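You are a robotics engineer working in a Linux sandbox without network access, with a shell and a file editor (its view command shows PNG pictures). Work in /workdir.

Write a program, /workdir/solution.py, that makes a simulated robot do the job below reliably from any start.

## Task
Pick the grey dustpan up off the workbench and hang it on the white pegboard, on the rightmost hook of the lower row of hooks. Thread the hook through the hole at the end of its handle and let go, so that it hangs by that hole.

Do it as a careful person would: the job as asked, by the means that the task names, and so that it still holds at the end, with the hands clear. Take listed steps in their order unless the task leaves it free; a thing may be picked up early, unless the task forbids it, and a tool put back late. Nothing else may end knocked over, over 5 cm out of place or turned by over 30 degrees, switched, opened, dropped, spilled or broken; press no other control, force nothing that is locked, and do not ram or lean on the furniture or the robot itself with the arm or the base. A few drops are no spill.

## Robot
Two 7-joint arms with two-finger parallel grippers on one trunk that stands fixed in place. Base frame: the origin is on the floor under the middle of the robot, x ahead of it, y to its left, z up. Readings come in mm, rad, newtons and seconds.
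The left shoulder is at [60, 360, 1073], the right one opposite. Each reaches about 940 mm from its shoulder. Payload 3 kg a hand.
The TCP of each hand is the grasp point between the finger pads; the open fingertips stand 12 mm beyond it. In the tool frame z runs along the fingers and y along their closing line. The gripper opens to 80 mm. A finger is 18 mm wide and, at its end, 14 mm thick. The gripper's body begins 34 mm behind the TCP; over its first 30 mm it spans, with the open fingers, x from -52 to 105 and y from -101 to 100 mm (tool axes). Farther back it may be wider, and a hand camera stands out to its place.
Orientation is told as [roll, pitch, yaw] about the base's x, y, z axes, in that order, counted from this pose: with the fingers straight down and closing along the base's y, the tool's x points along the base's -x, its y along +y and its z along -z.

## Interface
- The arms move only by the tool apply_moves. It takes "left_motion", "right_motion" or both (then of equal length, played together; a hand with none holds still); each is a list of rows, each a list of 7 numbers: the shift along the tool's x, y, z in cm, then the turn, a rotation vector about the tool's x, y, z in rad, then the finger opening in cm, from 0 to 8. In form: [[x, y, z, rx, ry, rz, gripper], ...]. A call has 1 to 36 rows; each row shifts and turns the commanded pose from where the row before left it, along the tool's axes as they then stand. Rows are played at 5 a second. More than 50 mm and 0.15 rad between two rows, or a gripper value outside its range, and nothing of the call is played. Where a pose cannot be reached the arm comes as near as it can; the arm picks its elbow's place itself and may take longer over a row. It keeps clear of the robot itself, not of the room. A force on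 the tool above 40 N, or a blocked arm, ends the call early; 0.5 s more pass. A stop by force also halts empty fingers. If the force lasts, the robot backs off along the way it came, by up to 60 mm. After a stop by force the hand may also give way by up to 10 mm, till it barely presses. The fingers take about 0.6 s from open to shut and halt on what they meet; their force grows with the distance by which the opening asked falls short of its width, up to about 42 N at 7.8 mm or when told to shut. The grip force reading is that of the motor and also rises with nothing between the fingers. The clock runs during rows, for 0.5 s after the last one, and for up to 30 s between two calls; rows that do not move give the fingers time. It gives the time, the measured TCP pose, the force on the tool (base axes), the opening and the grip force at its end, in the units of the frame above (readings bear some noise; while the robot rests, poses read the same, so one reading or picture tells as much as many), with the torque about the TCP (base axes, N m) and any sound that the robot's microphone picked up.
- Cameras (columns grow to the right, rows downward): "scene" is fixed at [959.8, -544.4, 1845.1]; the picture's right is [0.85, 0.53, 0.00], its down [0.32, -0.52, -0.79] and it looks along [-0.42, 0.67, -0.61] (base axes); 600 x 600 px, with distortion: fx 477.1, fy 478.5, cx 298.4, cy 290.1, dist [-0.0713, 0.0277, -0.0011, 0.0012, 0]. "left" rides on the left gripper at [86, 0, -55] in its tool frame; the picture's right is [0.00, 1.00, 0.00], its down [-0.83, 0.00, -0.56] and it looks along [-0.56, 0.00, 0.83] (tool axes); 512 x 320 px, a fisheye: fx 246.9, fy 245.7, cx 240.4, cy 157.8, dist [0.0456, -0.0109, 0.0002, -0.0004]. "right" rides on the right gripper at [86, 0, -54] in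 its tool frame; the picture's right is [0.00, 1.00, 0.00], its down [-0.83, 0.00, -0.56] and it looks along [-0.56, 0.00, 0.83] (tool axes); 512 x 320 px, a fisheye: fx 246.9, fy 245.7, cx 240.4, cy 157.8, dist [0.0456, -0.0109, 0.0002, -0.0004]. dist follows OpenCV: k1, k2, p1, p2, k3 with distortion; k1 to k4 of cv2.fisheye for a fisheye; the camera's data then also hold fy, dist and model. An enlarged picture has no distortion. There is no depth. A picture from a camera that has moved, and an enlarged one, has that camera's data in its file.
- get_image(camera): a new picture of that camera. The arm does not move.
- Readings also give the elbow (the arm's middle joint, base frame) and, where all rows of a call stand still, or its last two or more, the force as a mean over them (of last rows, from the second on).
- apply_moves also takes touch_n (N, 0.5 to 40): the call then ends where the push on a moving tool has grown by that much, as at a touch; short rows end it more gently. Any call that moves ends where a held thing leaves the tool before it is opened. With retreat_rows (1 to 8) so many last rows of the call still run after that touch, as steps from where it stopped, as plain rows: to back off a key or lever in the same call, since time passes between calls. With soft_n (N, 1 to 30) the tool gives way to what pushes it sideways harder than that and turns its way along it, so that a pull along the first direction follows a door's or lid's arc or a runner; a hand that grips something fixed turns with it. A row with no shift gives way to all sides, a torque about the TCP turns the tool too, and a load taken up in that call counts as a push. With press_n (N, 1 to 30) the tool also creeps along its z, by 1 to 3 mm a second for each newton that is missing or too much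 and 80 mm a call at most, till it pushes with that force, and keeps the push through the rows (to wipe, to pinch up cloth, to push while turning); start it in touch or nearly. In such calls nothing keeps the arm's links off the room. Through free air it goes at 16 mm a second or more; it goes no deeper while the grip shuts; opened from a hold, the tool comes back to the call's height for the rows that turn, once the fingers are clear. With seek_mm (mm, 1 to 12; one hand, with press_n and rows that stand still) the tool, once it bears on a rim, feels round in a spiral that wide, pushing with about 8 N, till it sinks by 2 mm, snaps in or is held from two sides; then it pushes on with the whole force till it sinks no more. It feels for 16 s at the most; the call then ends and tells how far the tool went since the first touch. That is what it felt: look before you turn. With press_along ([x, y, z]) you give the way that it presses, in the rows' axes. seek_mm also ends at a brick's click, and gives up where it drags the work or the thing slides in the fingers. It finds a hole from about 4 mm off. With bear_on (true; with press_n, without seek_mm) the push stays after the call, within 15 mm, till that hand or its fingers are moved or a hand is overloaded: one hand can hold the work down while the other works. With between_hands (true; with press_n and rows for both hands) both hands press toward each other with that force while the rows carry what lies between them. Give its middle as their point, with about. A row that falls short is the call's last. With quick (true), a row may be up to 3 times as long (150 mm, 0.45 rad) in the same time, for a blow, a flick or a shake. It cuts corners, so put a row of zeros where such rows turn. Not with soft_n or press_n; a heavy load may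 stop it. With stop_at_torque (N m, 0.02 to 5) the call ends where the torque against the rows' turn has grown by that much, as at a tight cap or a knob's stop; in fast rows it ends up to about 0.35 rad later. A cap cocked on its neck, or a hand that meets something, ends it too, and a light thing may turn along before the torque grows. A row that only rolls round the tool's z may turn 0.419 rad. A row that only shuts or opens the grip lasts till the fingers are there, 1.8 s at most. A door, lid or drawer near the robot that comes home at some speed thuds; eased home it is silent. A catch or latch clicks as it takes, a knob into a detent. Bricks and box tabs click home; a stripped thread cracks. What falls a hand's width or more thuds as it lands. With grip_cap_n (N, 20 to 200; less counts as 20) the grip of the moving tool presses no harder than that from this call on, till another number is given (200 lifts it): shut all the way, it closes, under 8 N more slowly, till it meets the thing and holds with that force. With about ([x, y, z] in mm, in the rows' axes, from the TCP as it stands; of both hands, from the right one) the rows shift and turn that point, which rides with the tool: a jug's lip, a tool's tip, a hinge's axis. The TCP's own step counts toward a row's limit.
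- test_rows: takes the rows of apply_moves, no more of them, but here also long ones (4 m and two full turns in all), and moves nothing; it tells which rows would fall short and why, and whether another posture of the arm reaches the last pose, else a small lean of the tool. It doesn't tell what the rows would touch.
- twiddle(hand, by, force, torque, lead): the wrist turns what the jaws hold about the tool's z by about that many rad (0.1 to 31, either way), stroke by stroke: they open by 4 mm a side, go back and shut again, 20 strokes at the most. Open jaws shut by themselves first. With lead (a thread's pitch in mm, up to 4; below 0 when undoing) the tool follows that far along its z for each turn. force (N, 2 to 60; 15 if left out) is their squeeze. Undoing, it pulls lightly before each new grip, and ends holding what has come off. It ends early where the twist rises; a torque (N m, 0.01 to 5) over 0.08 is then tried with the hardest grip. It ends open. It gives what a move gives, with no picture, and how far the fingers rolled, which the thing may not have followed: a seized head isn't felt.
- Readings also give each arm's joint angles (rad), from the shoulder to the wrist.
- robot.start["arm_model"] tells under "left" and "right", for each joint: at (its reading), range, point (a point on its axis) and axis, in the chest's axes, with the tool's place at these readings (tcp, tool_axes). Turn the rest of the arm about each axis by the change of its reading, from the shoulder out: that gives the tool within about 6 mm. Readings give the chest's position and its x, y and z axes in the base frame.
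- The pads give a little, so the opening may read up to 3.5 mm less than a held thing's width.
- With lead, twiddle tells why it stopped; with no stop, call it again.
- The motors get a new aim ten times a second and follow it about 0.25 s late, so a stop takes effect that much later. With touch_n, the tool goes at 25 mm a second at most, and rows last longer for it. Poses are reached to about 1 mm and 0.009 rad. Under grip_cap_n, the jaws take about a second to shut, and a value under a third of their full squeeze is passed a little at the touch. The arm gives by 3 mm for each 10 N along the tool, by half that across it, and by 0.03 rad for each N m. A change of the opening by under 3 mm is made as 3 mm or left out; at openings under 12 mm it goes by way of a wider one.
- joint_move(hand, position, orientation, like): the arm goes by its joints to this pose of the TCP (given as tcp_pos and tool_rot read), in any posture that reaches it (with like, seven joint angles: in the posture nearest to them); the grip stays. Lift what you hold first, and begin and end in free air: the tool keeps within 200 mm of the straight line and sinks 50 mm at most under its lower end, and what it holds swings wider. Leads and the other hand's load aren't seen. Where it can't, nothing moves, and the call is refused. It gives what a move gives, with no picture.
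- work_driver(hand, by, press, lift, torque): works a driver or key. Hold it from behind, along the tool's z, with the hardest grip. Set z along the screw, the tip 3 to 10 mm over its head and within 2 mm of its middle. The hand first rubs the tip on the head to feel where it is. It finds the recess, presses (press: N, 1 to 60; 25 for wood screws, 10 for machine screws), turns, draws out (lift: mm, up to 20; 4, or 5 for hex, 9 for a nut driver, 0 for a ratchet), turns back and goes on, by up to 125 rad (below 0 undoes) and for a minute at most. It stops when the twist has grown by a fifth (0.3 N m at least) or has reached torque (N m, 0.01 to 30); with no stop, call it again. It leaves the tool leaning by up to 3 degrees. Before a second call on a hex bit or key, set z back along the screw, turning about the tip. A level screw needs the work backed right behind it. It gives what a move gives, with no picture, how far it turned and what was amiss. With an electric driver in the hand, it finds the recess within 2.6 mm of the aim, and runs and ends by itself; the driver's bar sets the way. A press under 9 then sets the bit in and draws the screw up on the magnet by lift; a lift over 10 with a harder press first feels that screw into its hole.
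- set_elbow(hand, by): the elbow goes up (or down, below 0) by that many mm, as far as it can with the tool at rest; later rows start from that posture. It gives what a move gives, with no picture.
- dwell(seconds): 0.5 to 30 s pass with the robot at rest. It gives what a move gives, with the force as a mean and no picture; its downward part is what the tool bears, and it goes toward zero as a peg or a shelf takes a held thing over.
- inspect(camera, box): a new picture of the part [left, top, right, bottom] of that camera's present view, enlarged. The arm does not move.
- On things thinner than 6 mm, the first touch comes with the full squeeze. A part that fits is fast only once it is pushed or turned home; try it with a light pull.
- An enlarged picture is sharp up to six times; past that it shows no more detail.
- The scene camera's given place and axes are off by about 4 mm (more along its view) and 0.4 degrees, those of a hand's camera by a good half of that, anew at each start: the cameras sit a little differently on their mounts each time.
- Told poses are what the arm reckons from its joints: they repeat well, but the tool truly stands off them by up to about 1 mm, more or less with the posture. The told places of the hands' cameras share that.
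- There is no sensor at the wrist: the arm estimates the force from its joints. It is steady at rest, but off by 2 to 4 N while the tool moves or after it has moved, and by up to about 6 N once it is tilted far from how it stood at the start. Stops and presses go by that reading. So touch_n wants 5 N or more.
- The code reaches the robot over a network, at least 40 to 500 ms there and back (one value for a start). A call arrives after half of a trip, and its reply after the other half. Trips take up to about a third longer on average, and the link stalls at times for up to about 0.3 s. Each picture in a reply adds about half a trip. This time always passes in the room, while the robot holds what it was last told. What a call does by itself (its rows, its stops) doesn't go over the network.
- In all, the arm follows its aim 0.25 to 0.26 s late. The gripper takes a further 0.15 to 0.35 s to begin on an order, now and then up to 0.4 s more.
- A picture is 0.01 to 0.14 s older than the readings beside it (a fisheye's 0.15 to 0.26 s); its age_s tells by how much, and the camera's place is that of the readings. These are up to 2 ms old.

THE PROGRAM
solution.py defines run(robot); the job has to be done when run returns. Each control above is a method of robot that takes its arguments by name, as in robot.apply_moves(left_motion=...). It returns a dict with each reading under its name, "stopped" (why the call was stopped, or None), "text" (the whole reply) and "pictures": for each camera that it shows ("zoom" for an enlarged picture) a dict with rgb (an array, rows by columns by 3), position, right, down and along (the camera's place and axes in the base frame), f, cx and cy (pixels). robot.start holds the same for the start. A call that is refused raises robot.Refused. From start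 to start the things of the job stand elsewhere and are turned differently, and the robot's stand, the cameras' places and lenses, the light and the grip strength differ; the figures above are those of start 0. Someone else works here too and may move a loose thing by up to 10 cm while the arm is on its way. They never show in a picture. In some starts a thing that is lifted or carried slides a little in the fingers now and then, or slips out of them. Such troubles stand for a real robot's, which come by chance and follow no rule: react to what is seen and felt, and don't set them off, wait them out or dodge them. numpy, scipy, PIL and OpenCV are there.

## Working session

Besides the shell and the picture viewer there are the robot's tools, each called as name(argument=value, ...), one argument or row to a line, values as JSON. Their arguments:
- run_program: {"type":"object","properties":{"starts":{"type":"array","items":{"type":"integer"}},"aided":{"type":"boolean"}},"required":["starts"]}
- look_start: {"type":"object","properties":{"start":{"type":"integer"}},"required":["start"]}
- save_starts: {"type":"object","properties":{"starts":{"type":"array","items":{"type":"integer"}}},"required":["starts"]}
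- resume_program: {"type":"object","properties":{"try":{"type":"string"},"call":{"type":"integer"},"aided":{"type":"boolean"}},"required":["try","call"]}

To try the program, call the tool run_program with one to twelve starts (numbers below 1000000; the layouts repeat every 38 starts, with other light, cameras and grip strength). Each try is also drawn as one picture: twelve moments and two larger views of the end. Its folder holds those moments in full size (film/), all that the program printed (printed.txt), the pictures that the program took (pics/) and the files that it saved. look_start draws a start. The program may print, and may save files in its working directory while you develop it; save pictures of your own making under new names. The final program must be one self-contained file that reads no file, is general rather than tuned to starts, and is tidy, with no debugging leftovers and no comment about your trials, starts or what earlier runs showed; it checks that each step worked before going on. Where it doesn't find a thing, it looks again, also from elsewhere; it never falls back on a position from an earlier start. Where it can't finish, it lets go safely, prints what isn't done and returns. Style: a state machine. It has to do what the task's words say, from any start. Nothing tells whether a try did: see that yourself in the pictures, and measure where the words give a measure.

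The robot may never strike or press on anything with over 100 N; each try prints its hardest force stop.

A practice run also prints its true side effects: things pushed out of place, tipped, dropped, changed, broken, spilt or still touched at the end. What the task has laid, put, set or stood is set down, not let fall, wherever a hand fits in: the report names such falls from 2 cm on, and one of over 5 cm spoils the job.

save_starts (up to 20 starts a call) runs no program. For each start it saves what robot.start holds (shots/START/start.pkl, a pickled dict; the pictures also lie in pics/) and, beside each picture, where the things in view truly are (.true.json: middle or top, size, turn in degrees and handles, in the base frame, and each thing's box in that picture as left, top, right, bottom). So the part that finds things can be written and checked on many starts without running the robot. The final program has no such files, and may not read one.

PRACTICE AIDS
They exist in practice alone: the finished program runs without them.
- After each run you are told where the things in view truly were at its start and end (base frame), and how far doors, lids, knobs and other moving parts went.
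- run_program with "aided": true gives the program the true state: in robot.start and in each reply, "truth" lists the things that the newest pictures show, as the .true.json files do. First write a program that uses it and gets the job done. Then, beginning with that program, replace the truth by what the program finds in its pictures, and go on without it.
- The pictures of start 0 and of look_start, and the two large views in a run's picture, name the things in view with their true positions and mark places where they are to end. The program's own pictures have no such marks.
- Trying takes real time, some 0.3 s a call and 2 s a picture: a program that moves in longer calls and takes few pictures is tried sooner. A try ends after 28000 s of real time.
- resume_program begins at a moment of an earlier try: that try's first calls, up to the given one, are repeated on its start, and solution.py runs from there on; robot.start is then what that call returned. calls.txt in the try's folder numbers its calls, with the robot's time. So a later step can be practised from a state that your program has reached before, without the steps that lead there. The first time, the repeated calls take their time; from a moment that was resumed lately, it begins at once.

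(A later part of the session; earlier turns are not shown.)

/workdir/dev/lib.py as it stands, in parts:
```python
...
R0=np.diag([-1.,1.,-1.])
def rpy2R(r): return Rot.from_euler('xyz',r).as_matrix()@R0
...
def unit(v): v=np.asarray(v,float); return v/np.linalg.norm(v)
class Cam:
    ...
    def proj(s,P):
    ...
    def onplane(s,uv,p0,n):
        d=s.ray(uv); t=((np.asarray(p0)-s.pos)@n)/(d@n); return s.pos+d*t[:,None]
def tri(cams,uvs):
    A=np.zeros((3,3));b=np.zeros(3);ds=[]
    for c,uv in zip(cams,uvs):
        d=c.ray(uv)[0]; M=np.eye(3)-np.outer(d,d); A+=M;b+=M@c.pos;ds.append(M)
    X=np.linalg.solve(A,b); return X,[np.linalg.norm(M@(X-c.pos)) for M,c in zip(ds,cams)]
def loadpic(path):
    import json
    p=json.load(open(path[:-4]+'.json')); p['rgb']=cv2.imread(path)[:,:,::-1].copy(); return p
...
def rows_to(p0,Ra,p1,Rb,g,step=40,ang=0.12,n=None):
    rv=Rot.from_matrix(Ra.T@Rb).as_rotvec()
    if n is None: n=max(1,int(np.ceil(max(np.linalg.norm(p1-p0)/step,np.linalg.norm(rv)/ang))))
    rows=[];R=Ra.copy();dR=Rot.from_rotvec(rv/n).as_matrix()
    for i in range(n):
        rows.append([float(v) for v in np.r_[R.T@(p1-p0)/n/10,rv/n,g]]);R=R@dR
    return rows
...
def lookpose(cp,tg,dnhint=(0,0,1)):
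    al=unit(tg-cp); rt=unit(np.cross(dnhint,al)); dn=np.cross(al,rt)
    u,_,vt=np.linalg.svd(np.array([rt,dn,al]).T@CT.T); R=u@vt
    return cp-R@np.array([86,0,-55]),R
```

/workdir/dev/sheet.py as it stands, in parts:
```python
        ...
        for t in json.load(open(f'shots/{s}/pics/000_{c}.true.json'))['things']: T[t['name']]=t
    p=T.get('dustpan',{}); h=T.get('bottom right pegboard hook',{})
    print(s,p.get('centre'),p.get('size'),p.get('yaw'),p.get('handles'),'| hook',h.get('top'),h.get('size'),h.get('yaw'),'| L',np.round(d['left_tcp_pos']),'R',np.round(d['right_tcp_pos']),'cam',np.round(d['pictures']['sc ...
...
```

View /workdir/dev/a.jpg

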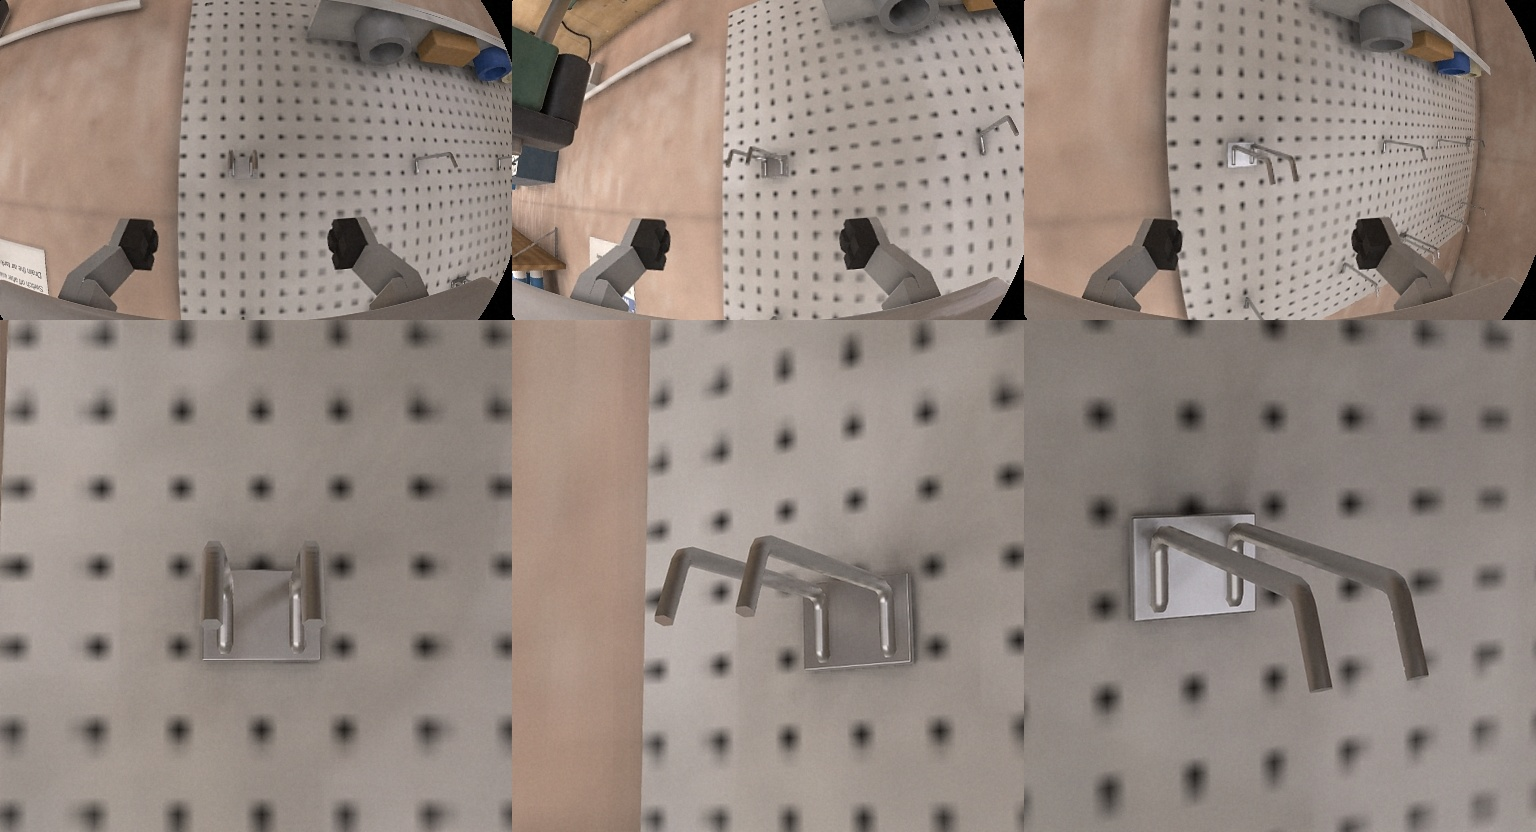

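```bash
cd /workdir/dev; cat > t2.py <<'E'
from lib import *
np.set_printoptions(precision=1,suppress=True,linewidth=160)
C=[Cam(loadpic(f'../runs/005_start0/pics/{n}_zoom.png')) for n in('008','012','017')]
hook=np.array([698,602,1403.]);a=np.radians(-45)
t=np.array([np.cos(a),np.sin(a),0]); n=np.array([-t[1],t[0],0]); B=np.array([t,n,[0,0,1]])
pts={'tipA':[(211,302),(152,299),(297,370)],'tipB':[(315,303),(233,290),(393,357)],
'bendA':[(212,229),(174,236),(278,270)],'bendB':[(311,229),(250,225),(373,260)],
'rootA':[None,(310,278),(137,215)],'rootB':[None,(374,272),(214,212)],
'plate top A':[(203,340),(293,349),(106,300)],'plate top B':[(321,340),(402,342),(231,293)],'plate bot B':[None,(396,254),(231,194)]}
for k,v in pts.items():
    X,e=tri([c for c,u in zip(C,v) if u],[u for u in v if u]); print(k,B@(X-hook),np.array(e))
E
python3 t2.py
```

```text
tipA [  9.8 -35.3  15.7] [0.3 0.2 0.3]
tipB [-12.  -35.3  15.7] [0.2 0.1 0.2]
bendA [  9.8 -26.6  -1.8] [0.6 0.4 0.4]
bendB [-11.9 -26.9  -2. ] [0.1 0.6 0.6]
rootA [ 9.2 52.7 -5.7] [0.2 0.2]
rootB [-12.5  52.   -5.5] [0.4 0.4]
plate top A [16.7 55.6 16.3] [0.4 0.4 0.4]
plate top B [-19.2  54.8  16.7] [0.3 0.4 0.6]
plate bot B [-18.8  54.2 -10.5] [0. 0.]
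```

```bash
cd /workdir/dev; cat >> lib.py <<'E'
def truth(s):
    import json
    T={}
    for c in ('scene','left','right'):
        for t in json.load(open(f'/workdir/shots/{s}/pics/000_{c}.true.json'))['things']: T[t['name']]=t
    return T
def roomframe(T):
    h=T['bottom right pegboard hook']; a=np.radians(h['yaw']); t=np.array([np.cos(a),np.sin(a),0]); n=np.array([-t[1],t[0],0])
    return np.array([h['top'][0],h['top'][1],0.]),np.array([t,n,[0,0,1.]])
def start(s): return pickle.load(open(f'/workdir/shots/{s}/start.pkl','rb'))
E
cat > t3.py <<'E'
from lib import *
np.set_printoptions(precision=0,suppress=True,linewidth=160)
im=np.full((1000,1300,3),255,np.uint8)
def px(p): return (int((p[0]+200)),int(100-p[1]))
for s in range(38):
    T=truth(s);o,B=roomframe(T);d=T['dustpan']
    c=B@(np.array(d['centre'])-o);h=B@(np.array(d['handles'][0])-o)
    print(s,c[:2],h[:2],(d['yaw']-T['bottom right pegboard hook']['yaw']+180)%360-180,'robot',(B@-o)[:2],{k:B@(np.array(v.get('centre',v.get('top')))-o) for k,v in T.items() if 'borer' in k})
    u=unit((h-c)[:2]); cv2.line(im,px(c),px(c[:2]+u*171),(0,0,255),1); cv2.putText(im,str(s),px(c[:2]+u*180),0,.4,(0,0,0)); cv2.circle(im,px(c),3,(255,0,0),-1)
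    for y,col in((360,(0,150,0)),(-360,(150,0,150))): cv2.circle(im,px(B@(np.array([60,y,0])-o)),6,col,-1)
cv2.circle(im,px((0,0)),6,(0,0,0),-1)
cv2.imwrite('a.jpg',im)
print([v for k,v in truth(8).items() if 'borer' in k])
E
python3 t3.py
```

```text
0 [ 282. -571.] [ 386. -628.] 151.0 robot [ -68. -919.] {}
1 [ 265. -538.] [ 196. -442.] -54.0 robot [ -69. -869.] {'borer feed lever': array([ 515., -356., 1298.]), 'borer switch': array([ 409., -368., 1200.])}
2 [ 241. -521.] [ 260. -404.] -99.0 robot [-168. -719.] {'borer switch': array([ 410., -369., 1200.])}
3 [ 243. -447.] [ 301. -343.] -119.0 robot [-118. -869.] {'borer feed lever': array([ 515., -356., 1298.]), 'borer switch': array([ 410., -369., 1200.])}
4 [ 435. -581.] [ 521. -500.] -137.0 robot [-118. -869.] {}
5 [ 363. -578.] [ 457. -505.] -142.0 robot [ -69. -869.] {'borer feed lever': array([ 515., -356., 1298.]), 'borer switch': array([ 409., -368., 1200.])}
6 [ 262. -523.] [ 363. -461.] -148.0 robot [ -69. -969.] {}
7 [ 284. -538.] [ 400. -515.] -169.0 robot [-118. -969.] {}
8 [ 251. -544.] [ 369. -559.] 173.0 robot [-168. -819.] {'borer switch': array([ 410., -369., 1200.]), 'borer feed lever': array([ 515., -356., 1298.]), 'borer spindle': array([ 432., -319., 1110.])}
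9 [ 341. -570.] [ 420. -481.] -131.0 robot [-118. -969.] {}
10 [ 281. -555.] [ 375. -628.] 143.0 robot [-168. -718.] {'borer switch': array([ 409., -368., 1200.])}
11 [ 342. -539.] [ 439. -470.] -145.0 robot [-119. -919.] {'borer feed lever': array([ 515., -356., 1298.]), 'borer switch': array([ 409., -369., 1200.])}
12 [ 191. -379.] [ 179. -261.] -84.0 robot [ -69. -819.] {'borer switch': array([ 409., -369., 1200.]), 'borer feed lever': array([ 514., -356., 1298.])}
13 [ 225. -506.] [ 206. -390.] -81.0 robot [ -69. -969.] {}
14 [ 248. -515.] [ 206. -404.] -69.0 robot [ -68. -919.] {'borer feed lever': array([ 515., -356., 1298.])}
15 [ 259. -537.] [ 372. -574.] 162.0 robot [-168. -719.] {'borer switch': array([ 410., -369., 1200.])}
16 [ 220. -497.] [ 204. -380.] -83.0 robot [ -68. -919.] {'borer feed lever': array([ 515., -356., 1298.])}
17 [ 268. -530.] [ 377. -483.] -157.0 robot [-118. -869.] {'borer switch': array([ 410., -369., 1200.]), 'borer feed lever': array([ 515., -356., 1298.])}
18 [ 214. -532.] [ 218. -413.] -92.0 robot [ -69. -869.] {'borer switch': array([ 409., -368., 1200.])}
19 [ 309. -585.] [ 209. -521.] -32.0 robot [-118. -869.] {}
20 [ 298. -525.] [ 409. -484.] -159.0 robot [-118. -969.] {}
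21 [ 260. -543.] [ 375. -514.] -166.0 robot [ -68. -919.] {}
22 [ 260. -546.] [ 143. -526.] -9.0 robot [-168. -819.] {}
23 [ 373. -583.] [ 491. -596.] 174.0 robot [-118. -869.] {}
24 [ 319. -506.] [ 299. -388.] -81.0 robot [ -68. -919.] {}
25 [ 247. -562.] [ 366. -565.] 178.0 robot [-118. -969.] {}
26 [ 454. -610.] [ 453. -728.] 89.0 robot [-168. -719.] {'borer switch': array([ 410., -369., 1200.])}
27 [ 204. -510.] [ 245. -621.] 110.0 robot [-168. -718.] {'borer switch': array([ 409., -368., 1200.])}
28 [ 223. -482.] [ 232. -364.] -94.0 robot [ -69. -819.] {'borer switch': array([ 409., -369., 1200.]), 'borer feed lever': array([ 514., -356., 1298.])}
29 [ 368. -598.] [ 481. -634.] 163.0 robot [-118. -919.] {}
30 [ 192. -477.] [ 247. -583.] 118.0 robot [-119. -919.] {'borer feed lever': array([ 515., -356., 1298.]), 'borer switch': array([ 409., -369., 1200.])}
31 [ 300. -530.] [ 414. -496.] -163.0 robot [ -69. -969.] {}
32 [ 269. -503.] [ 305. -390.] -108.0 robot [ -68. -919.] {}
33 [ 228. -518.] [ 240. -400.] -96.0 robot [ -69. -969.] {}
34 [ 255. -590.] [ 136. -599.] 4.0 robot [-118. -969.] {}
35 [ 392. -589.] [ 504. -548.] -160.0 robot [-119. -919.] {'borer feed lever': array([ 515., -356., 1298.]), 'borer switch': array([ 409., -369., 1200.])}
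36 [ 278. -508.] [ 387. -461.] -156.0 robot [ -69. -819.] {'borer switch': array([ 409., -369., 1200.]), 'borer feed lever': array([ 514., -356., 1298.]), 'borer spindle': array([ 431., -319., 1110.])}
37 [ 194. -427.] [ 212. -544.] 99.0 robot [-168. -819.] {'borer switch': array([ 410., -369., 1200.])}
[{'name': 'borer switch', 'centre': [450.0, -578.0, 1200.0], 'handles': [[444.0, -578.0, 1207.0]], 'moves': 'turns', 'axis': [0.0, 1.0, 0.0], 'pivot': [452.0, -578.0, 1200.0], 'now': -12.0, 'shut_open': [-12.0, 12.0], 'box': [127, 138, 141, 146]}, {'name': 'borer feed lever', 'centre': [463.0, -683.0, 1298.0], 'handles': [[412.0, -690.0, 1349.0]], 'moves': 'turns', 'axis': [0.0, -1.0, 0.0], 'pivot': [540.0, -670.0, 1220.0], 'now': -0.0, 'shut_open': [0.0, 80.0], 'box': [-11, 163, 69, 194]}, {'name': 'borer spindle', 'centre': [500.0, -600.0, 1110.0], 'moves': 'slides', 'axis': [0.0, 0.0, -1.0], 'now': -0.0, 'shut_open': [0.0, 55.0], 'box': [140, 111, 167, 135]}]
```

View /workdir/dev/a.jpg

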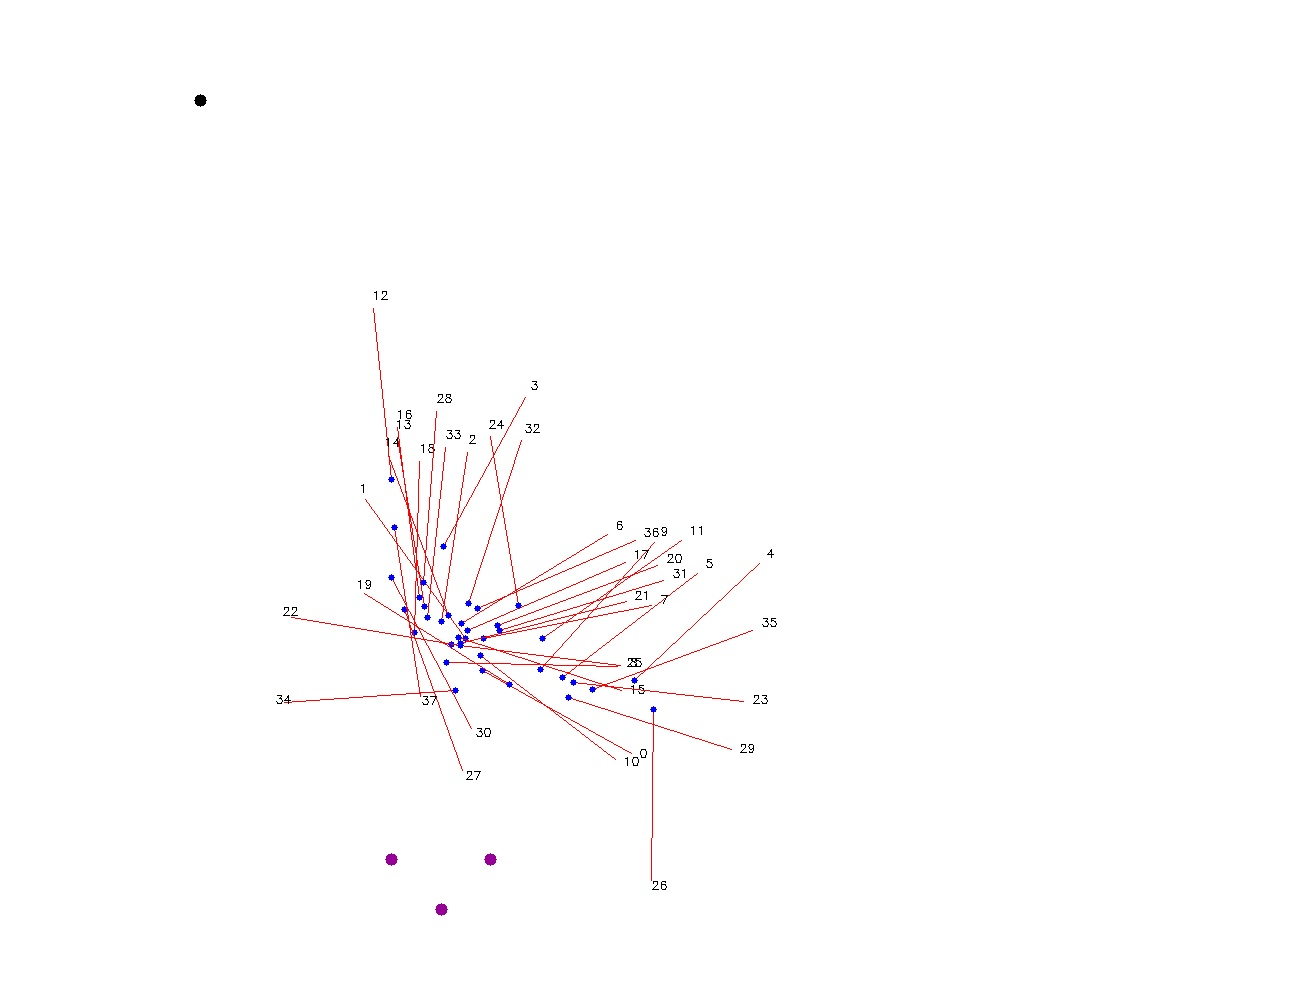

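```bash
cd /workdir; cat dev/lib.py > solution.py; cat >> solution.py <<'E'
def run(robot):
    s=robot.start
    T={t['name']:t for t in s['truth']}
    o,B=roomframe(T)
    st={'s':s}
    def go(h,p,R,g=8):
        s=st['s']; rows=rows_to(np.array(s[h+'_tcp_pos']),rpy2R(s[h+'_tool_rot']),p,R,g)
        for i in range(0,len(rows),36): st['s']=robot.apply_moves(**{h+'_motion':rows[i:i+36]})
        print('go',p.round(),st['s'][h+'_tcp_pos'],st['s'][h+'_joint angles'],st['s']['stopped'])
    def zoom(cam,P,hs):
        r=robot.get_image(camera=cam); c=Cam(r['pictures'][cam])
        for Q,h in zip(P,hs):
            u=c.proj(Q); u=np.clip(u,h,np.array(c.rgb.shape[1::-1])-h)
            robot.inspect(camera=cam,box=[int(u[0]-h),int(u[1]-h),int(u[0]+h),int(u[1]+h)])
    for pos in ([591,495,1468],[560,470,1468],[540,450,1468]):
        try:
            st['s']=robot.joint_move(hand='left',position=pos,orientation=[0,-.819,.785]); print('ok',pos); break
        except robot.Refused as e: print('refused',pos,e)
    d=T['dustpan']; c=np.array(d['centre']); hd=np.array(d['handles'][0]); a=np.radians(d['yaw']); u=-np.array([np.cos(a),np.sin(a),0]); v=np.array([-u[1],u[0],0]); z=np.array([0,0,1.])
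    go('right',np.array([400,-200,1350.]),R0)
    hole=hd+u*35
    go('right',*lookpose(hole+z*260,hole,(1,0,0))); zoom('right',[hole,hd,c],[27,80,150])
    go('right',*lookpose(hole+z*110-v*130,hole,(1,0,0))); zoom('right',[hole,hd,c],[35,110,150])
    go('right',*lookpose(hole+z*130+u*100-v*40,hole,(1,0.8,0))); zoom('right',[hole,hd,c],[35,110,150])
    go('right',*lookpose(hole+z*40-v*220,hd,(0,0,1))); zoom('right',[hole,hd,c],[35,110,150])
    go('right',np.array([400,-200,1300.]),R0)
    go('right',*lookpose(np.array([380,-100,1330.]),np.array(st['s']['left_tcp_pos']),(0,0,1))) if 0 else None
E
```

```text
(no output)
```

run_program(
  starts=[0],
  aided=true,
)

```text
start 0: the program ran to its end; ended at 23 s after 25 calls; force stops 0; side effects: none; picture: runs/006_start0/film.png
truly, at the start (base frame, mm): dustpan middle [494.0, -1.0, 912.0], turned 106.0 degrees; bottom right pegboard hook top [698.0, 602.0, 1403.0], turned -45.0 degrees
truly, at the end (base frame, mm): dustpan middle [494.0, -1.0, 912.0], turned 106.0 degrees; bottom right pegboard hook top [698.0, 602.0, 1403.0], turned -45.0 degrees; borer switch middle [727.0, 51.0, 1200.0], turned to -12.0 degrees (shut -12.0, open 12.0); borer feed lever middle [810.0, -14.0, 1298.0], turned to -0.0 degrees (shut 0.0, open 80.0)
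truly, parts that move: borer switch turns from -12 (shut) to 12 (open) degrees: -12 at the start, -12 to -12 on the way, -12 at the end; borer spindle slides from 0 (shut) to 55 (open) mm: -0 at the start, -0 to -0 on the way, -0 at the end; borer feed lever turns from 0 (shut) to 80 (open) degrees: -0 at the start, -0 to -0 on the way, -0 at the end
refused [591, 495, 1468] it found no way there; nothing moved
refused [560, 470, 1468] it found no way there; nothing moved
refused [540, 450, 1468] it found no way there; nothing moved
go [ 400. -200. 1350.] [400.1, -200.2, 1349.8] [0.56, -0.468, -0.082, 1.815, -0.035, 1.796, 0.478] None
go [ 577. -149. 1095.] [578.0, -149.6, 1097.0] [0.452, 0.41, -0.178, 1.417, 0.236, 1.888, 0.279] None
go [ 508. -174. 1007.] [508.0, -173.9, 1006.4] [0.534, -0.213, -0.159, 2.594, 0.382, 0.456, 0.094] None
go [ 566. -181. 1002.] [566.3, -181.6, 1002.6] [0.543, 0.267, -0.37, 1.902, 0.483, 1.419, -0.73] None
go [ 415. -167.  992.] [414.7, -168.0, 992.1] [1.18, -0.339, -0.424, 3.033, 0.754, -0.51, -0.546] None
go [ 400. -200. 1300.] [401.1, -198.9, 1300.0] [-0.433, -0.661, 0.555, 1.976, 0.335, 1.745, 0.077] None
```

```bash
cd /workdir; python3 -c "
import cv2,numpy as np,glob
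fs=sorted(glob.glob('runs/006_start0/pics/*zoom*.png'));print(fs)
I=[cv2.imread(f) for f in fs]
cv2.imwrite('dev/a.jpg',np.vstack([np.hstack(I[k::3]) for k in range(3)]))"
```

```text
['runs/006_start0/pics/008_zoom.png', 'runs/006_start0/pics/009_zoom.png', 'runs/006_start0/pics/010_zoom.png', 'runs/006_start0/pics/013_zoom.png', 'runs/006_start0/pics/014_zoom.png', 'runs/006_start0/pics/015_zoom.png', 'runs/006_start0/pics/019_zoom.png', 'runs/006_start0/pics/020_zoom.png', 'runs/006_start0/pics/021_zoom.png', 'runs/006_start0/pics/024_zoom.png', 'runs/006_start0/pics/025_zoom.png', 'runs/006_start0/pics/027_zoom.png']
```

View /workdir/dev/a.jpg

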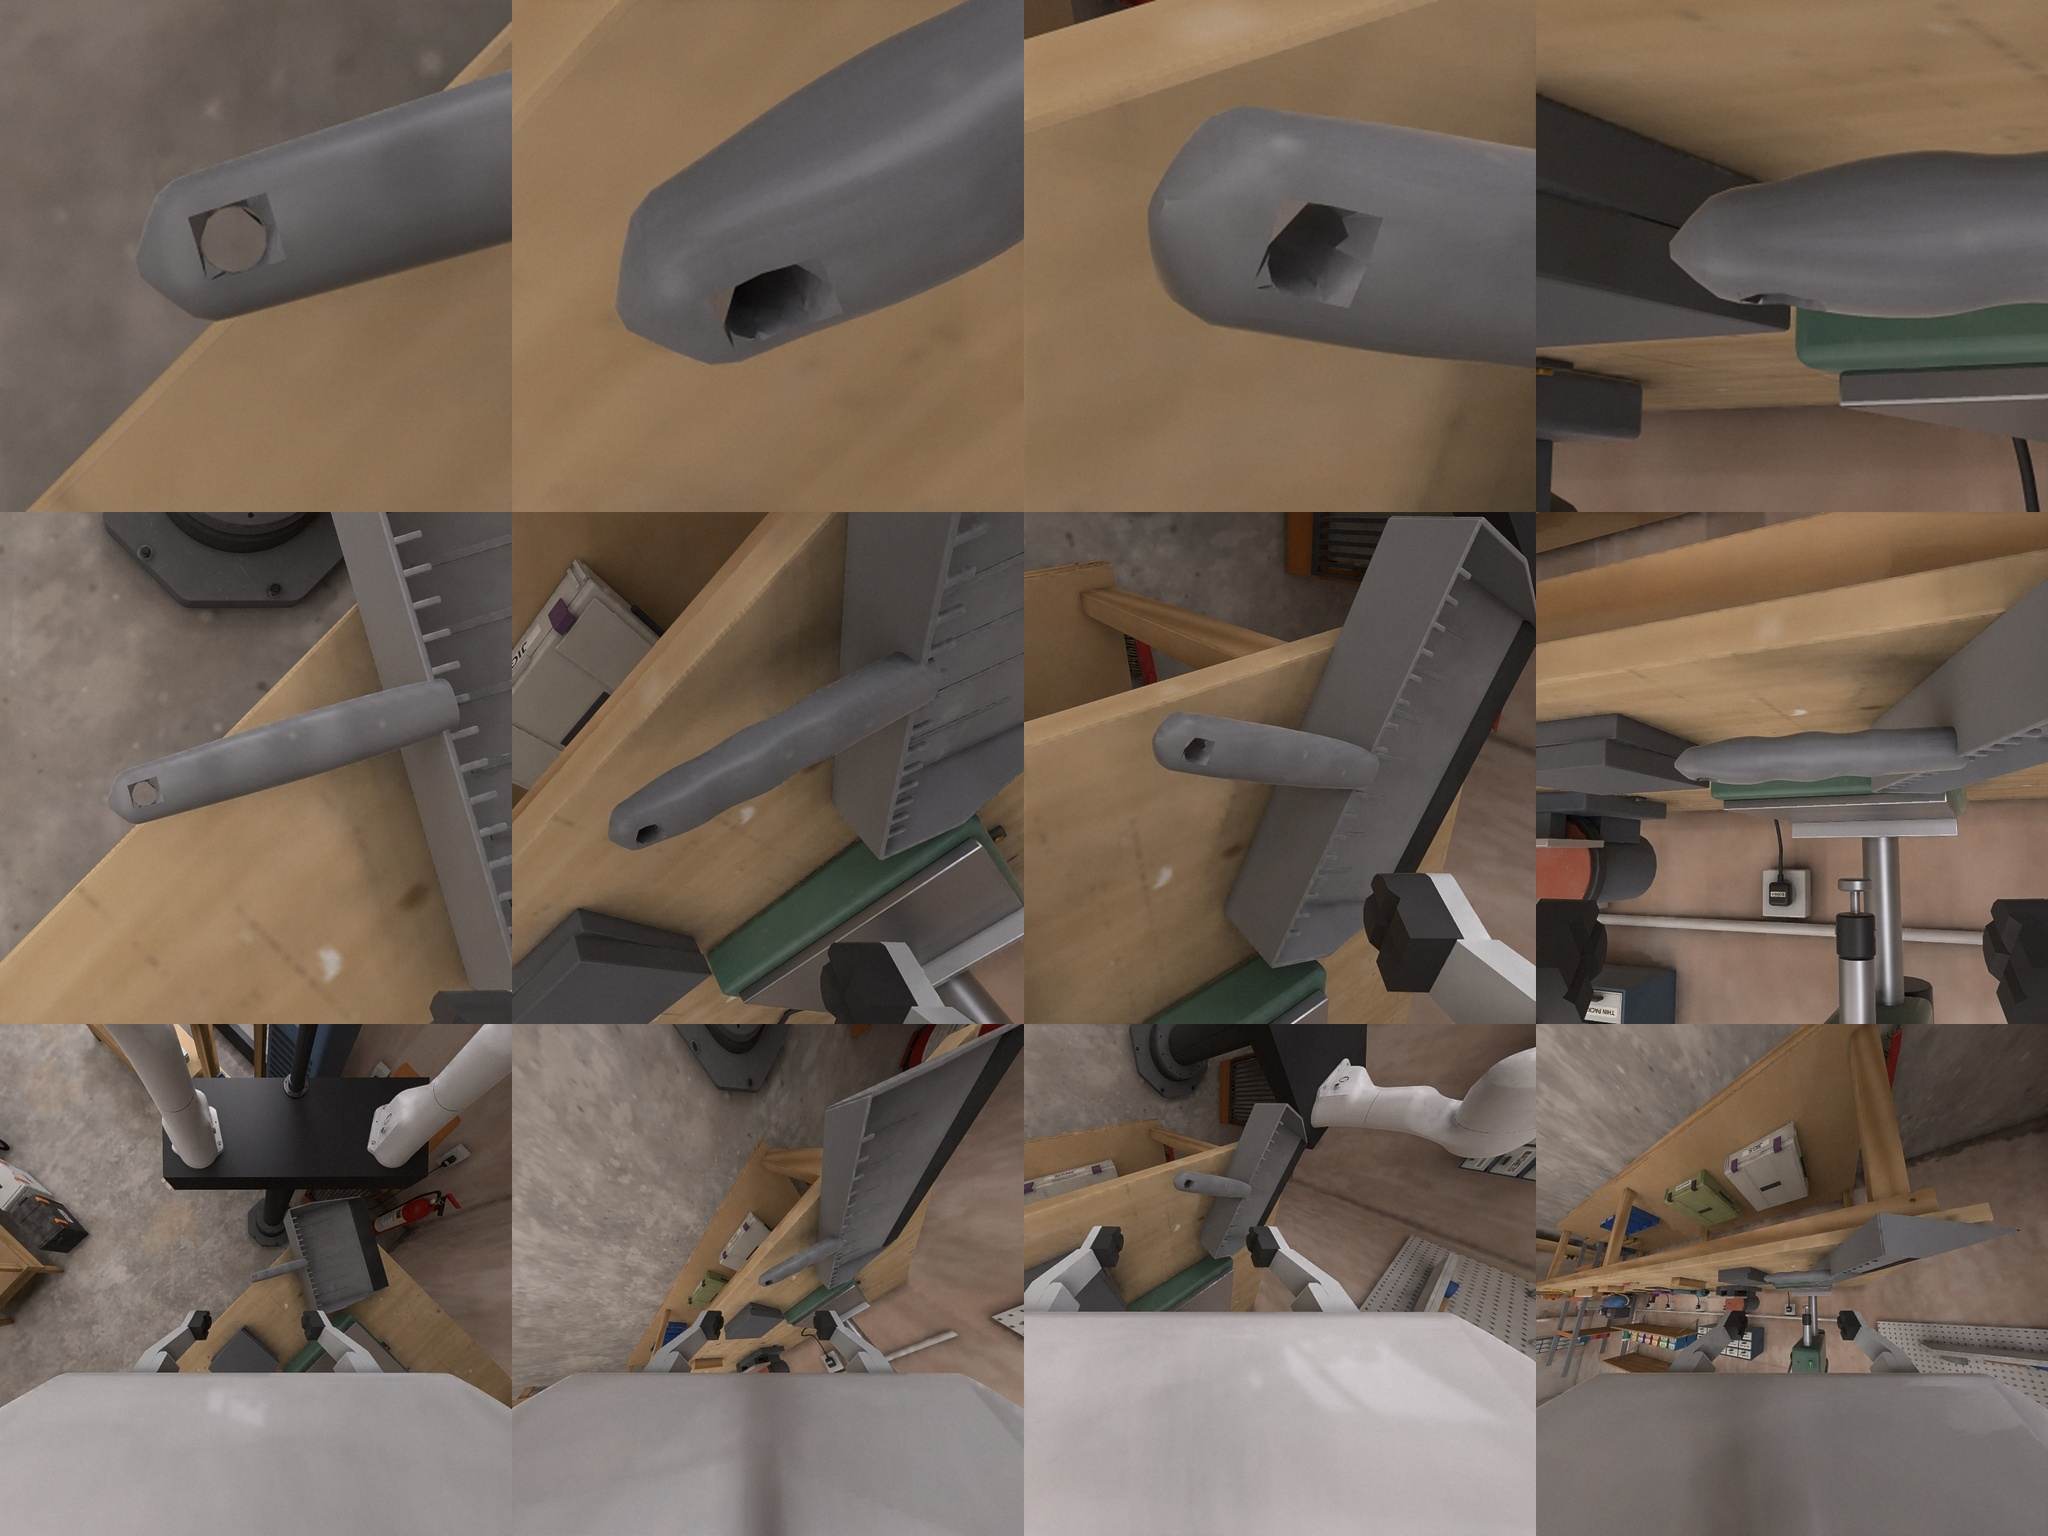

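```bash
cd /workdir/dev; cat > t4.py <<'E'
from lib import *
np.set_printoptions(precision=1,suppress=True,linewidth=160)
L=lambda n:Cam(loadpic(f'../runs/006_start0/pics/{n}_zoom.png'))
C=[L(n) for n in('008','013','019','024')]; D=[L(n) for n in('009','014','020','025')];E=[L(n) for n in('010','015','021','027')]
c=np.array([494,-1,880.]);a=np.radians(106);u=-np.array([np.cos(a),np.sin(a),0]); v=np.array([-u[1],u[0],0]);B=np.array([u,v,[0,0,1]])
def T(name,cs,vs):
    X,e=tri([c for c,u in zip(cs,vs) if u],[u for u in vs if u]); print(name,B@(X-c),np.array(e))
T('sq1',C,[(189,218),(201,295),(258,199),None]);T('sq2',C,[(268,194),(308,260),(358,218),None]);T('sq3',C,[(285,258),(332,309),(327,307),None]);T('sq4',C,[(207,279),(221,345),(232,277),None])
T('end',C,[(137,258),None,(143,203),(135,248)])
# side profile on the mid plane
for nm,cam,pts in (('side',C[3],[(135,248),(165,197),(220,180),(290,163),(380,151),(470,153),(505,154),(165,292),(210,301),(290,311),(380,317),(470,308),(505,303)]),('side2',D[3],[(140,251),(200,228),(240,220),(290,221),(340,216),(380,216),(420,215),(200,270),(240,273),(290,267),(340,271),(380,263),(420,256)])):
    print(nm,(cam.onplane(pts,c,v)-c)@B.T[:,[0,2]])
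print('top',(C[0].onplane([(137,258),(152,200),(175,181),(260,150),(400,105),(510,72),(150,288),(190,318),(215,319),(300,298),(400,269),(510,241)],[0,0,933],np.array([0,0,1.]))-c)@B.T[:,:2])
print('top2',(D[0].onplane([(200,238),(250,220),(300,204),(350,190),(400,175),(445,166),(200,295),(250,281),(300,267),(350,252),(400,237),(457,213)],[0,0,930],np.array([0,0,1.]))-c)@B.T[:,:2])
# ortho views
def ortho(cam,z,sc=3):
    U,V=np.meshgrid(np.arange(-180,185,1/sc),np.arange(-135,135,1/sc)); P=c+U[...,None]*u+V[...,None]*v+[0,0,z]
    m=cam.proj(P).astype(np.float32); return cv2.remap(cam.rgb,m[...,0],m[...,1],1)[:,:,::-1]
T('back top corner -v',[D[2],E[1],E[2],E[3]],[(1481-1024,518-512),(828-512,1108-1024),(1297-1024,1104-1024),None])
T('back top corner +v',[D[1],D[2]],[(885-512,857-512),(1276-1024,966-512)])
T('back bottom corner +v',[D[1],D[2]],[(832-512,800-512),(1225-1024,910-512)])
S=Cam(loadpic('../runs/004_start0/pics/002_zoom.png'))
for nm,uv,z in(('lip -v',(208,88),882),('lip +v',(545,157),882),('lipin -v',(193,124),884),('lipin +v',(526,199),884),('bb+v',(458,421),880),('bb-v',(79,329),880),('bt+v',(458,373),933),('bt-v',(72,279),933),('kink -v',(106,216),933)):
    print(nm,B@(S.onplane([uv],[0,0,z],np.array([0,0,1.]))[0]-c))
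E
python3 t4.py
```

```text
sq1 [160.7  -7.   55.8] [0.5 0.7 0.5]
sq2 [150.2  -7.3  57.2] [0.3 0.4 0.5]
sq3 [150.    1.5  56.9] [0.3 0.4 0.3]
sq4 [160.7   0.9  55.8] [0.2 0.4 0.3]
end [169.   -3.7  49.2] [0.8 1.  0.5]
side [[169.3  48. ]
 [165.9  41.4]
 [159.2  39. ]
 [150.5  36.4]
 [139.1  34.4]
 [127.4  34.2]
 [122.8  34.2]
 [165.5  53.5]
 [159.9  54.5]
 [150.   55.5]
 [138.7  56. ]
 [127.3  54.6]
 [122.7  53.8]]
side2 [[168.9  47.5]
 [143.4  36.4]
 [125.6  32. ]
 [102.6  31.6]
 [ 78.7  28.3]
 [ 59.1  27.5]
 [ 38.8  26.1]
 [143.   55.2]
 [125.4  56.1]
 [102.8  52.9]
 [ 79.5  54.1]
 [ 60.1  49.9]
 [ 40.   46.1]]
top [[169.1  -4.3]
 [165.1 -11.2]
 [161.4 -12.8]
 [149.3 -13.6]
 [129.6 -14.2]
 [114.3 -14.3]
 [168.6   0. ]
 [164.6   5.4]
 [161.4   6.4]
 [149.7   6.9]
 [135.7   6.9]
 [120.5   7.4]]
top2 [[132.1 -12.6]
 [112.9 -13.8]
 [ 93.8 -14.3]
 [ 75.  -14.2]
 [ 56.1 -14.4]
 [ 39.5 -12.9]
 [137.8   7.3]
 [119.    7.4]
 [100.1   7.6]
 [ 81.2   7.4]
 [ 62.3   7.2]
 [ 40.    4.6]]
back top corner -v [  82.3 -116.1   70.1] [ 6.1 13.   9.5]
back top corner +v [ 39.2 117.   44. ] [0.6 0.6]
back bottom corner +v [ 41.5 115.9  -4.4] [1.1 1.1]
lip -v [-170.8 -137.5    2. ]
lip +v [-174.8  105.2    2. ]
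lipin -v [-135.1 -133.5    4. ]
lipin +v [-134.7  102.7    4. ]
bb+v [ 34.4 106.4   0. ]
bb-v [  36.9 -136.6   -0. ]
bt+v [ 38.3 108.   53. ]
bt-v [  39.2 -132.5   53. ]
kink -v [ -10.1 -133.4   53. ]
```

```bash
cd /workdir; cat >> dev/lib.py <<'E'
Z=np.array([0,0,1.])
class Bot:
    def __init__(s,robot): s.r=robot; s.s=robot.start; s.g={'left':8,'right':8}
    def pose(s,h): return np.array(s.s[h+'_tcp_pos']),rpy2R(s.s[h+'_tool_rot'])
    def rows(s,h,rows,**kw):
        for i in range(0,len(rows),36):
            s.s=s.r.apply_moves(**{h+'_motion':rows[i:i+36]},**kw)
            if s.s['stopped']: print('STOP',s.s['stopped']); break
    def go(s,h,p,R,g=None,step=40,ang=.12,say=True,**kw):
        if g is not None: s.g[h]=g
        s.rows(h,rows_to(*s.pose(h),p,R,s.g[h],step,ang),**kw)
        q,Rq=s.pose(h)
        if say: print('go',p.round(1),'err',(q-p).round(1),round(np.linalg.norm(Rot.from_matrix(Rq@R.T).as_rotvec()),3),'q',s.s[h+'_joint angles'],'F',s.s[h+'_ft_force'],s.s[h+'_ft_torque'],'w',s.s[h+'_gripper_width'],s.s[h+'_gripper_force'])
    def zoom(s,cam,Q,h):
        c=Cam(s.r.get_image(camera=cam)['pictures'][cam]); u=c.proj(Q); u=np.clip(u,h,np.array(c.rgb.shape[1::-1])-h)
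        r=s.r.inspect(camera=cam,box=[int(u[0]-h),int(u[1]-h),int(u[0]+h),int(u[1]+h)]); return r
def griprot(u,lean):
    # tool x toward the handle's end, tool leaning toward the pan
    x=u*np.cos(lean)+Z*np.sin(lean); z=-Z*np.cos(lean)+u*np.sin(lean)
    return np.array([x,np.cross(z,x),z]).T
E
cat dev/lib.py > solution.py; cat >> solution.py <<'E'
def run(robot):
    b=Bot(robot); T={t['name']:t for t in b.s['truth']}; o,B=roomframe(T); t,n,_=B; h='left'
    d=T['dustpan']; c=np.array(d['centre']); c[2]=880; a=np.radians(d['yaw']); u=-np.array([np.cos(a),np.sin(a),0]); v=np.cross(Z,u)
    lean=np.radians(15); R=griprot(u,lean); g=c+u*66+Z*43
    b.go(h,g+Z*300,R); b.go(h,g+Z*80,R,5); b.go(h,g,R,step=20)
    r=b.zoom(h,c+u*155+Z*55,50); print([x for x in r['truth'] if x['name']=='dustpan'])
    b.rows(h,[[0,0,0,0,0,0,0]]*4); b.g[h]=0; print(b.s['text'])
    r=b.zoom(h,c+u*155+Z*55,50); print([x for x in r['truth'] if x['name']=='dustpan'])
    b.go(h,g+Z*100,R,step=20)
    r=b.zoom(h,c+u*155+Z*155,50); print([x for x in r['truth'] if x['name']=='dustpan'])
    print(robot.dwell(seconds=1)['text'])
    b.go(h,g+Z*400,R,step=30)
    hole=o+Z*(1403+15.7)+t*11-n*35.3
    phi=np.radians(64); m=-n*np.cos(phi)+Z*np.sin(phi); uu=n*np.sin(phi)+Z*np.cos(phi)
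    Q=np.array([uu,np.cross(m,uu),m]).T@np.array([u,v,Z])
    hl=c+u*155+Z*52
    p=hole+m*50+Q@(g-hl)
    b.go(h,p-n*150,Q@R,step=30,ang=.08)
    b.go(h,p,Q@R,step=30)
    r=b.zoom(h,hole+m*50,50); print([x for x in r['truth'] if x['name']=='dustpan'])
E
```

```text
(no output)
```

run_program(
  starts=[34],
  aided=true,
)

```text
start 34: the program ran to its end; ended at 21 s after 17 calls; force stops 0; side effects: none; picture: runs/007_start34/film.png
truly, at the start (base frame, mm): dustpan middle [532.0, 4.0, 912.0], turned -41.0 degrees; bottom right pegboard hook top [769.0, 602.0, 1403.0], turned -45.0 degrees
truly, at the end (base frame, mm): dustpan middle [516.0, 8.0, 912.0], turned -37.0 degrees; bottom right pegboard hook top [769.0, 602.0, 1403.0], turned -45.0 degrees; cloth tape reel middle [634.0, 747.0, 1232.0], turned -45.0 degrees; cork block middle [535.0, 846.0, 1223.0], turned -38.0 degrees
truly, parts that move: borer switch turns from -12 (shut) to 12 (open) degrees: -12 at the start, -12 to -12 on the way, -12 at the end; borer spindle slides from 0 (shut) to 55 (open) mm: -0 at the start, -0 to -0 on the way, -0 at the end; borer feed lever turns from 0 (shut) to 80 (open) degrees: -0 at the start, -0 to -0 on the way, -0 at the end
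[0.0, 0.0, 0.0]
right_ft_force: [-0.8, -0.1, 0.2]
right_mean force: [-0.95, -0.12, -0.04]
right_ft_torque: [0.12, -0.05, 0.09]
right_gripper_width: 80.0
right_gripper_force: 0.1
right_joint angles: [0.021, -0.099, -0.019, 1.58, -0.002, 1.663, 0.002]
right_elbow: [110.0, -360.9, 1396.1]
left joints allow a turn about the tool's z of: [4.189, -2.094]
chest position: [0.0, 0.1, 1073.2]
chest axes: [[1.0, 0.0, 0.0], [0.0, 1.0, 0.0], [0.0, 0.0, 1.0]]
[{'name': 'dustpan', 'centre': [533.0, 5.0, 912.0], 'size': [343.0, 245.0, 64.0], 'yaw': -41.0, 'tilt': 0, 'foot_top_z': [880.0, 944.0], 'handles': [[443.0, 83.0, 929.0]]}]
go [ 482.2   47.3 1023. ] err [ 0.5  0.1 -0.6] 0.01 q [0.339, 0.147, 0.319, 1.977, -0.063, 1.299, -0.03] F [-0.3, 3.2, -1.3] [-0.2, 0.11, 0.04] w 22.1 34.0
[{'name': 'dustpan', 'centre': [534.0, 5.0, 1009.0], 'size': [343.0, 245.0, 64.0], 'yaw': -41.0, 'tilt': 1, 'foot_top_z': [975.0, 1044.0], 'handles': [[444.0, 82.0, 1028.0]]}]
time_s: 12.5
left_tcp_pos: [482.5, 47.4, 1022.7]
left_tool_rot: [0.002, 0.262, -0.714]
left_ft_force: [-0.7, 1.1, -1.3]
left_mean force: [-0.56, 1.41, -1.35]
left_ft_torque: [-0.13, 0.12, 0.03]
left_gripper_width: 22.1
left_gripper_force: 34.2
left_joint angles: [0.339, 0.14, 0.319, 1.986, -0.063, 1.285, -0.03]
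left_elbow: [166.0, 294.9, 1375.2]
right_tcp_pos: [573.3, -359.8, 1306.2]
right_tool_rot: [0.0, 0.0, 0.0]
right_ft_force: [-0.7, -0.1, 0.1]
right_mean force: [-0.73, -0.09, 0.0]
right_ft_torque: [0.14, -0.05, 0.05]
right_gripper_width: 80.0
right_gripper_force: 0.0
right_joint angles: [0.021, -0.099, -0.019, 1.58, -0.002, 1.663, 0.002]
right_elbow: [110.0, -360.9, 1396.1]
chest position: [0.0, 0.1, 1073.2]
chest axes: [[1.0, 0.0, 0.0], [0.0, 1.0, 0.0], [0.0, 0.0, 1.0]]
STOP stopped in row 4 (left hand): the held thing left the tool; the commanded pose is now the measured one
go [ 482.2   47.3 1323. ] err [   0.     0.2 -196. ] 0.003 q [0.333, 0.065, 0.321, 1.806, -0.037, 1.532, -0.052] F [1.6, 1.4, 0.9] [-0.09, -0.17, 0.0] w 0.0 24.2
go [ 576.5  393.9 1416.5] err [-0.2 -0.1 -0.4] 0.004 q [0.208, -0.323, -0.07, 1.738, -0.599, 1.297, -2.18] F [1.1, 1.7, 1.7] [-0.24, -0.02, 0.04] w 0.0 24.4
go [ 682.5  500.  1416.5] err [-0.   0.5  0.2] 0.006 q [0.119, 0.01, -0.236, 1.405, -0.454, 1.162, -2.41] F [-1.0, 0.6, 1.9] [-0.17, -0.34, -0.13] w 0.0 24.1
[{'name': 'dustpan', 'centre': [516.0, 8.0, 912.0], 'size': [343.0, 245.0, 64.0], 'yaw': -37.0, 'tilt': 0, 'foot_top_z': [880.0, 944.0], 'handles': [[422.0, 81.0, 929.0]]}]
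```

```bash
cd /workdir; cat runs/007_start34/calls.txt; cat > dev/m.py <<'E'
import sys,glob,cv2,numpy as np
# montage: m.py cols size files...
cols=int(sys.argv[1]); w=int(sys.argv[2]); I=[]
for f in sys.argv[3:]:
    im=cv2.imread(f); im=cv2.resize(im,(w,int(w*im.shape[0]/im.shape[1])),interpolation=cv2.INTER_AREA); cv2.putText(im,'/'.join(f.split('/')[-3::2])[:-4],(3,14),0,.45,(0,255,255),1); I.append(im)
rows=[]
for k in range(0,len(I),cols):
    r=I[k:k+cols]; h=max(i.shape[0] for i in r); r=[np.pad(i,((0,h-i.shape[0]),(0,0),(0,0))) for i in r]; r=np.hstack(r); rows.append(np.pad(r,((0,0),(0,cols*w-r.shape[1]),(0,0))))
cv2.imwrite('/workdir/dev/a.jpg',np.vstack(rows),[1,90])
E
ls runs/007_start34/pics/*.png | xargs -n1 basename | tr '\n' ' '; python3 dev/m.py 3 512 $(ls runs/007_start34/pics/*left.png | sed -n 2,4p) $(ls runs/007_start34/pics/*zoom.png | head -3)
```

```text
1 3.0 s apply_moves
2 4.9 s apply_moves
3 6.3 s apply_moves
4 6.5 s get_image
5 6.6 s inspect
6 8.5 s apply_moves
7 8.7 s get_image
8 8.8 s inspect
9 10.5 s apply_moves
10 10.6 s get_image
11 10.8 s inspect
12 12.5 s dwell
13 13.9 s apply_moves
14 19.0 s apply_moves
15 20.9 s apply_moves
16 21.0 s get_image
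17 21.2 s inspect
000_left.png 000_right.png 000_scene.png 005_left.png 006_zoom.png 008_left.png 009_zoom.png 011_left.png 012_zoom.png 019_left.png 020_zoom.png 
```

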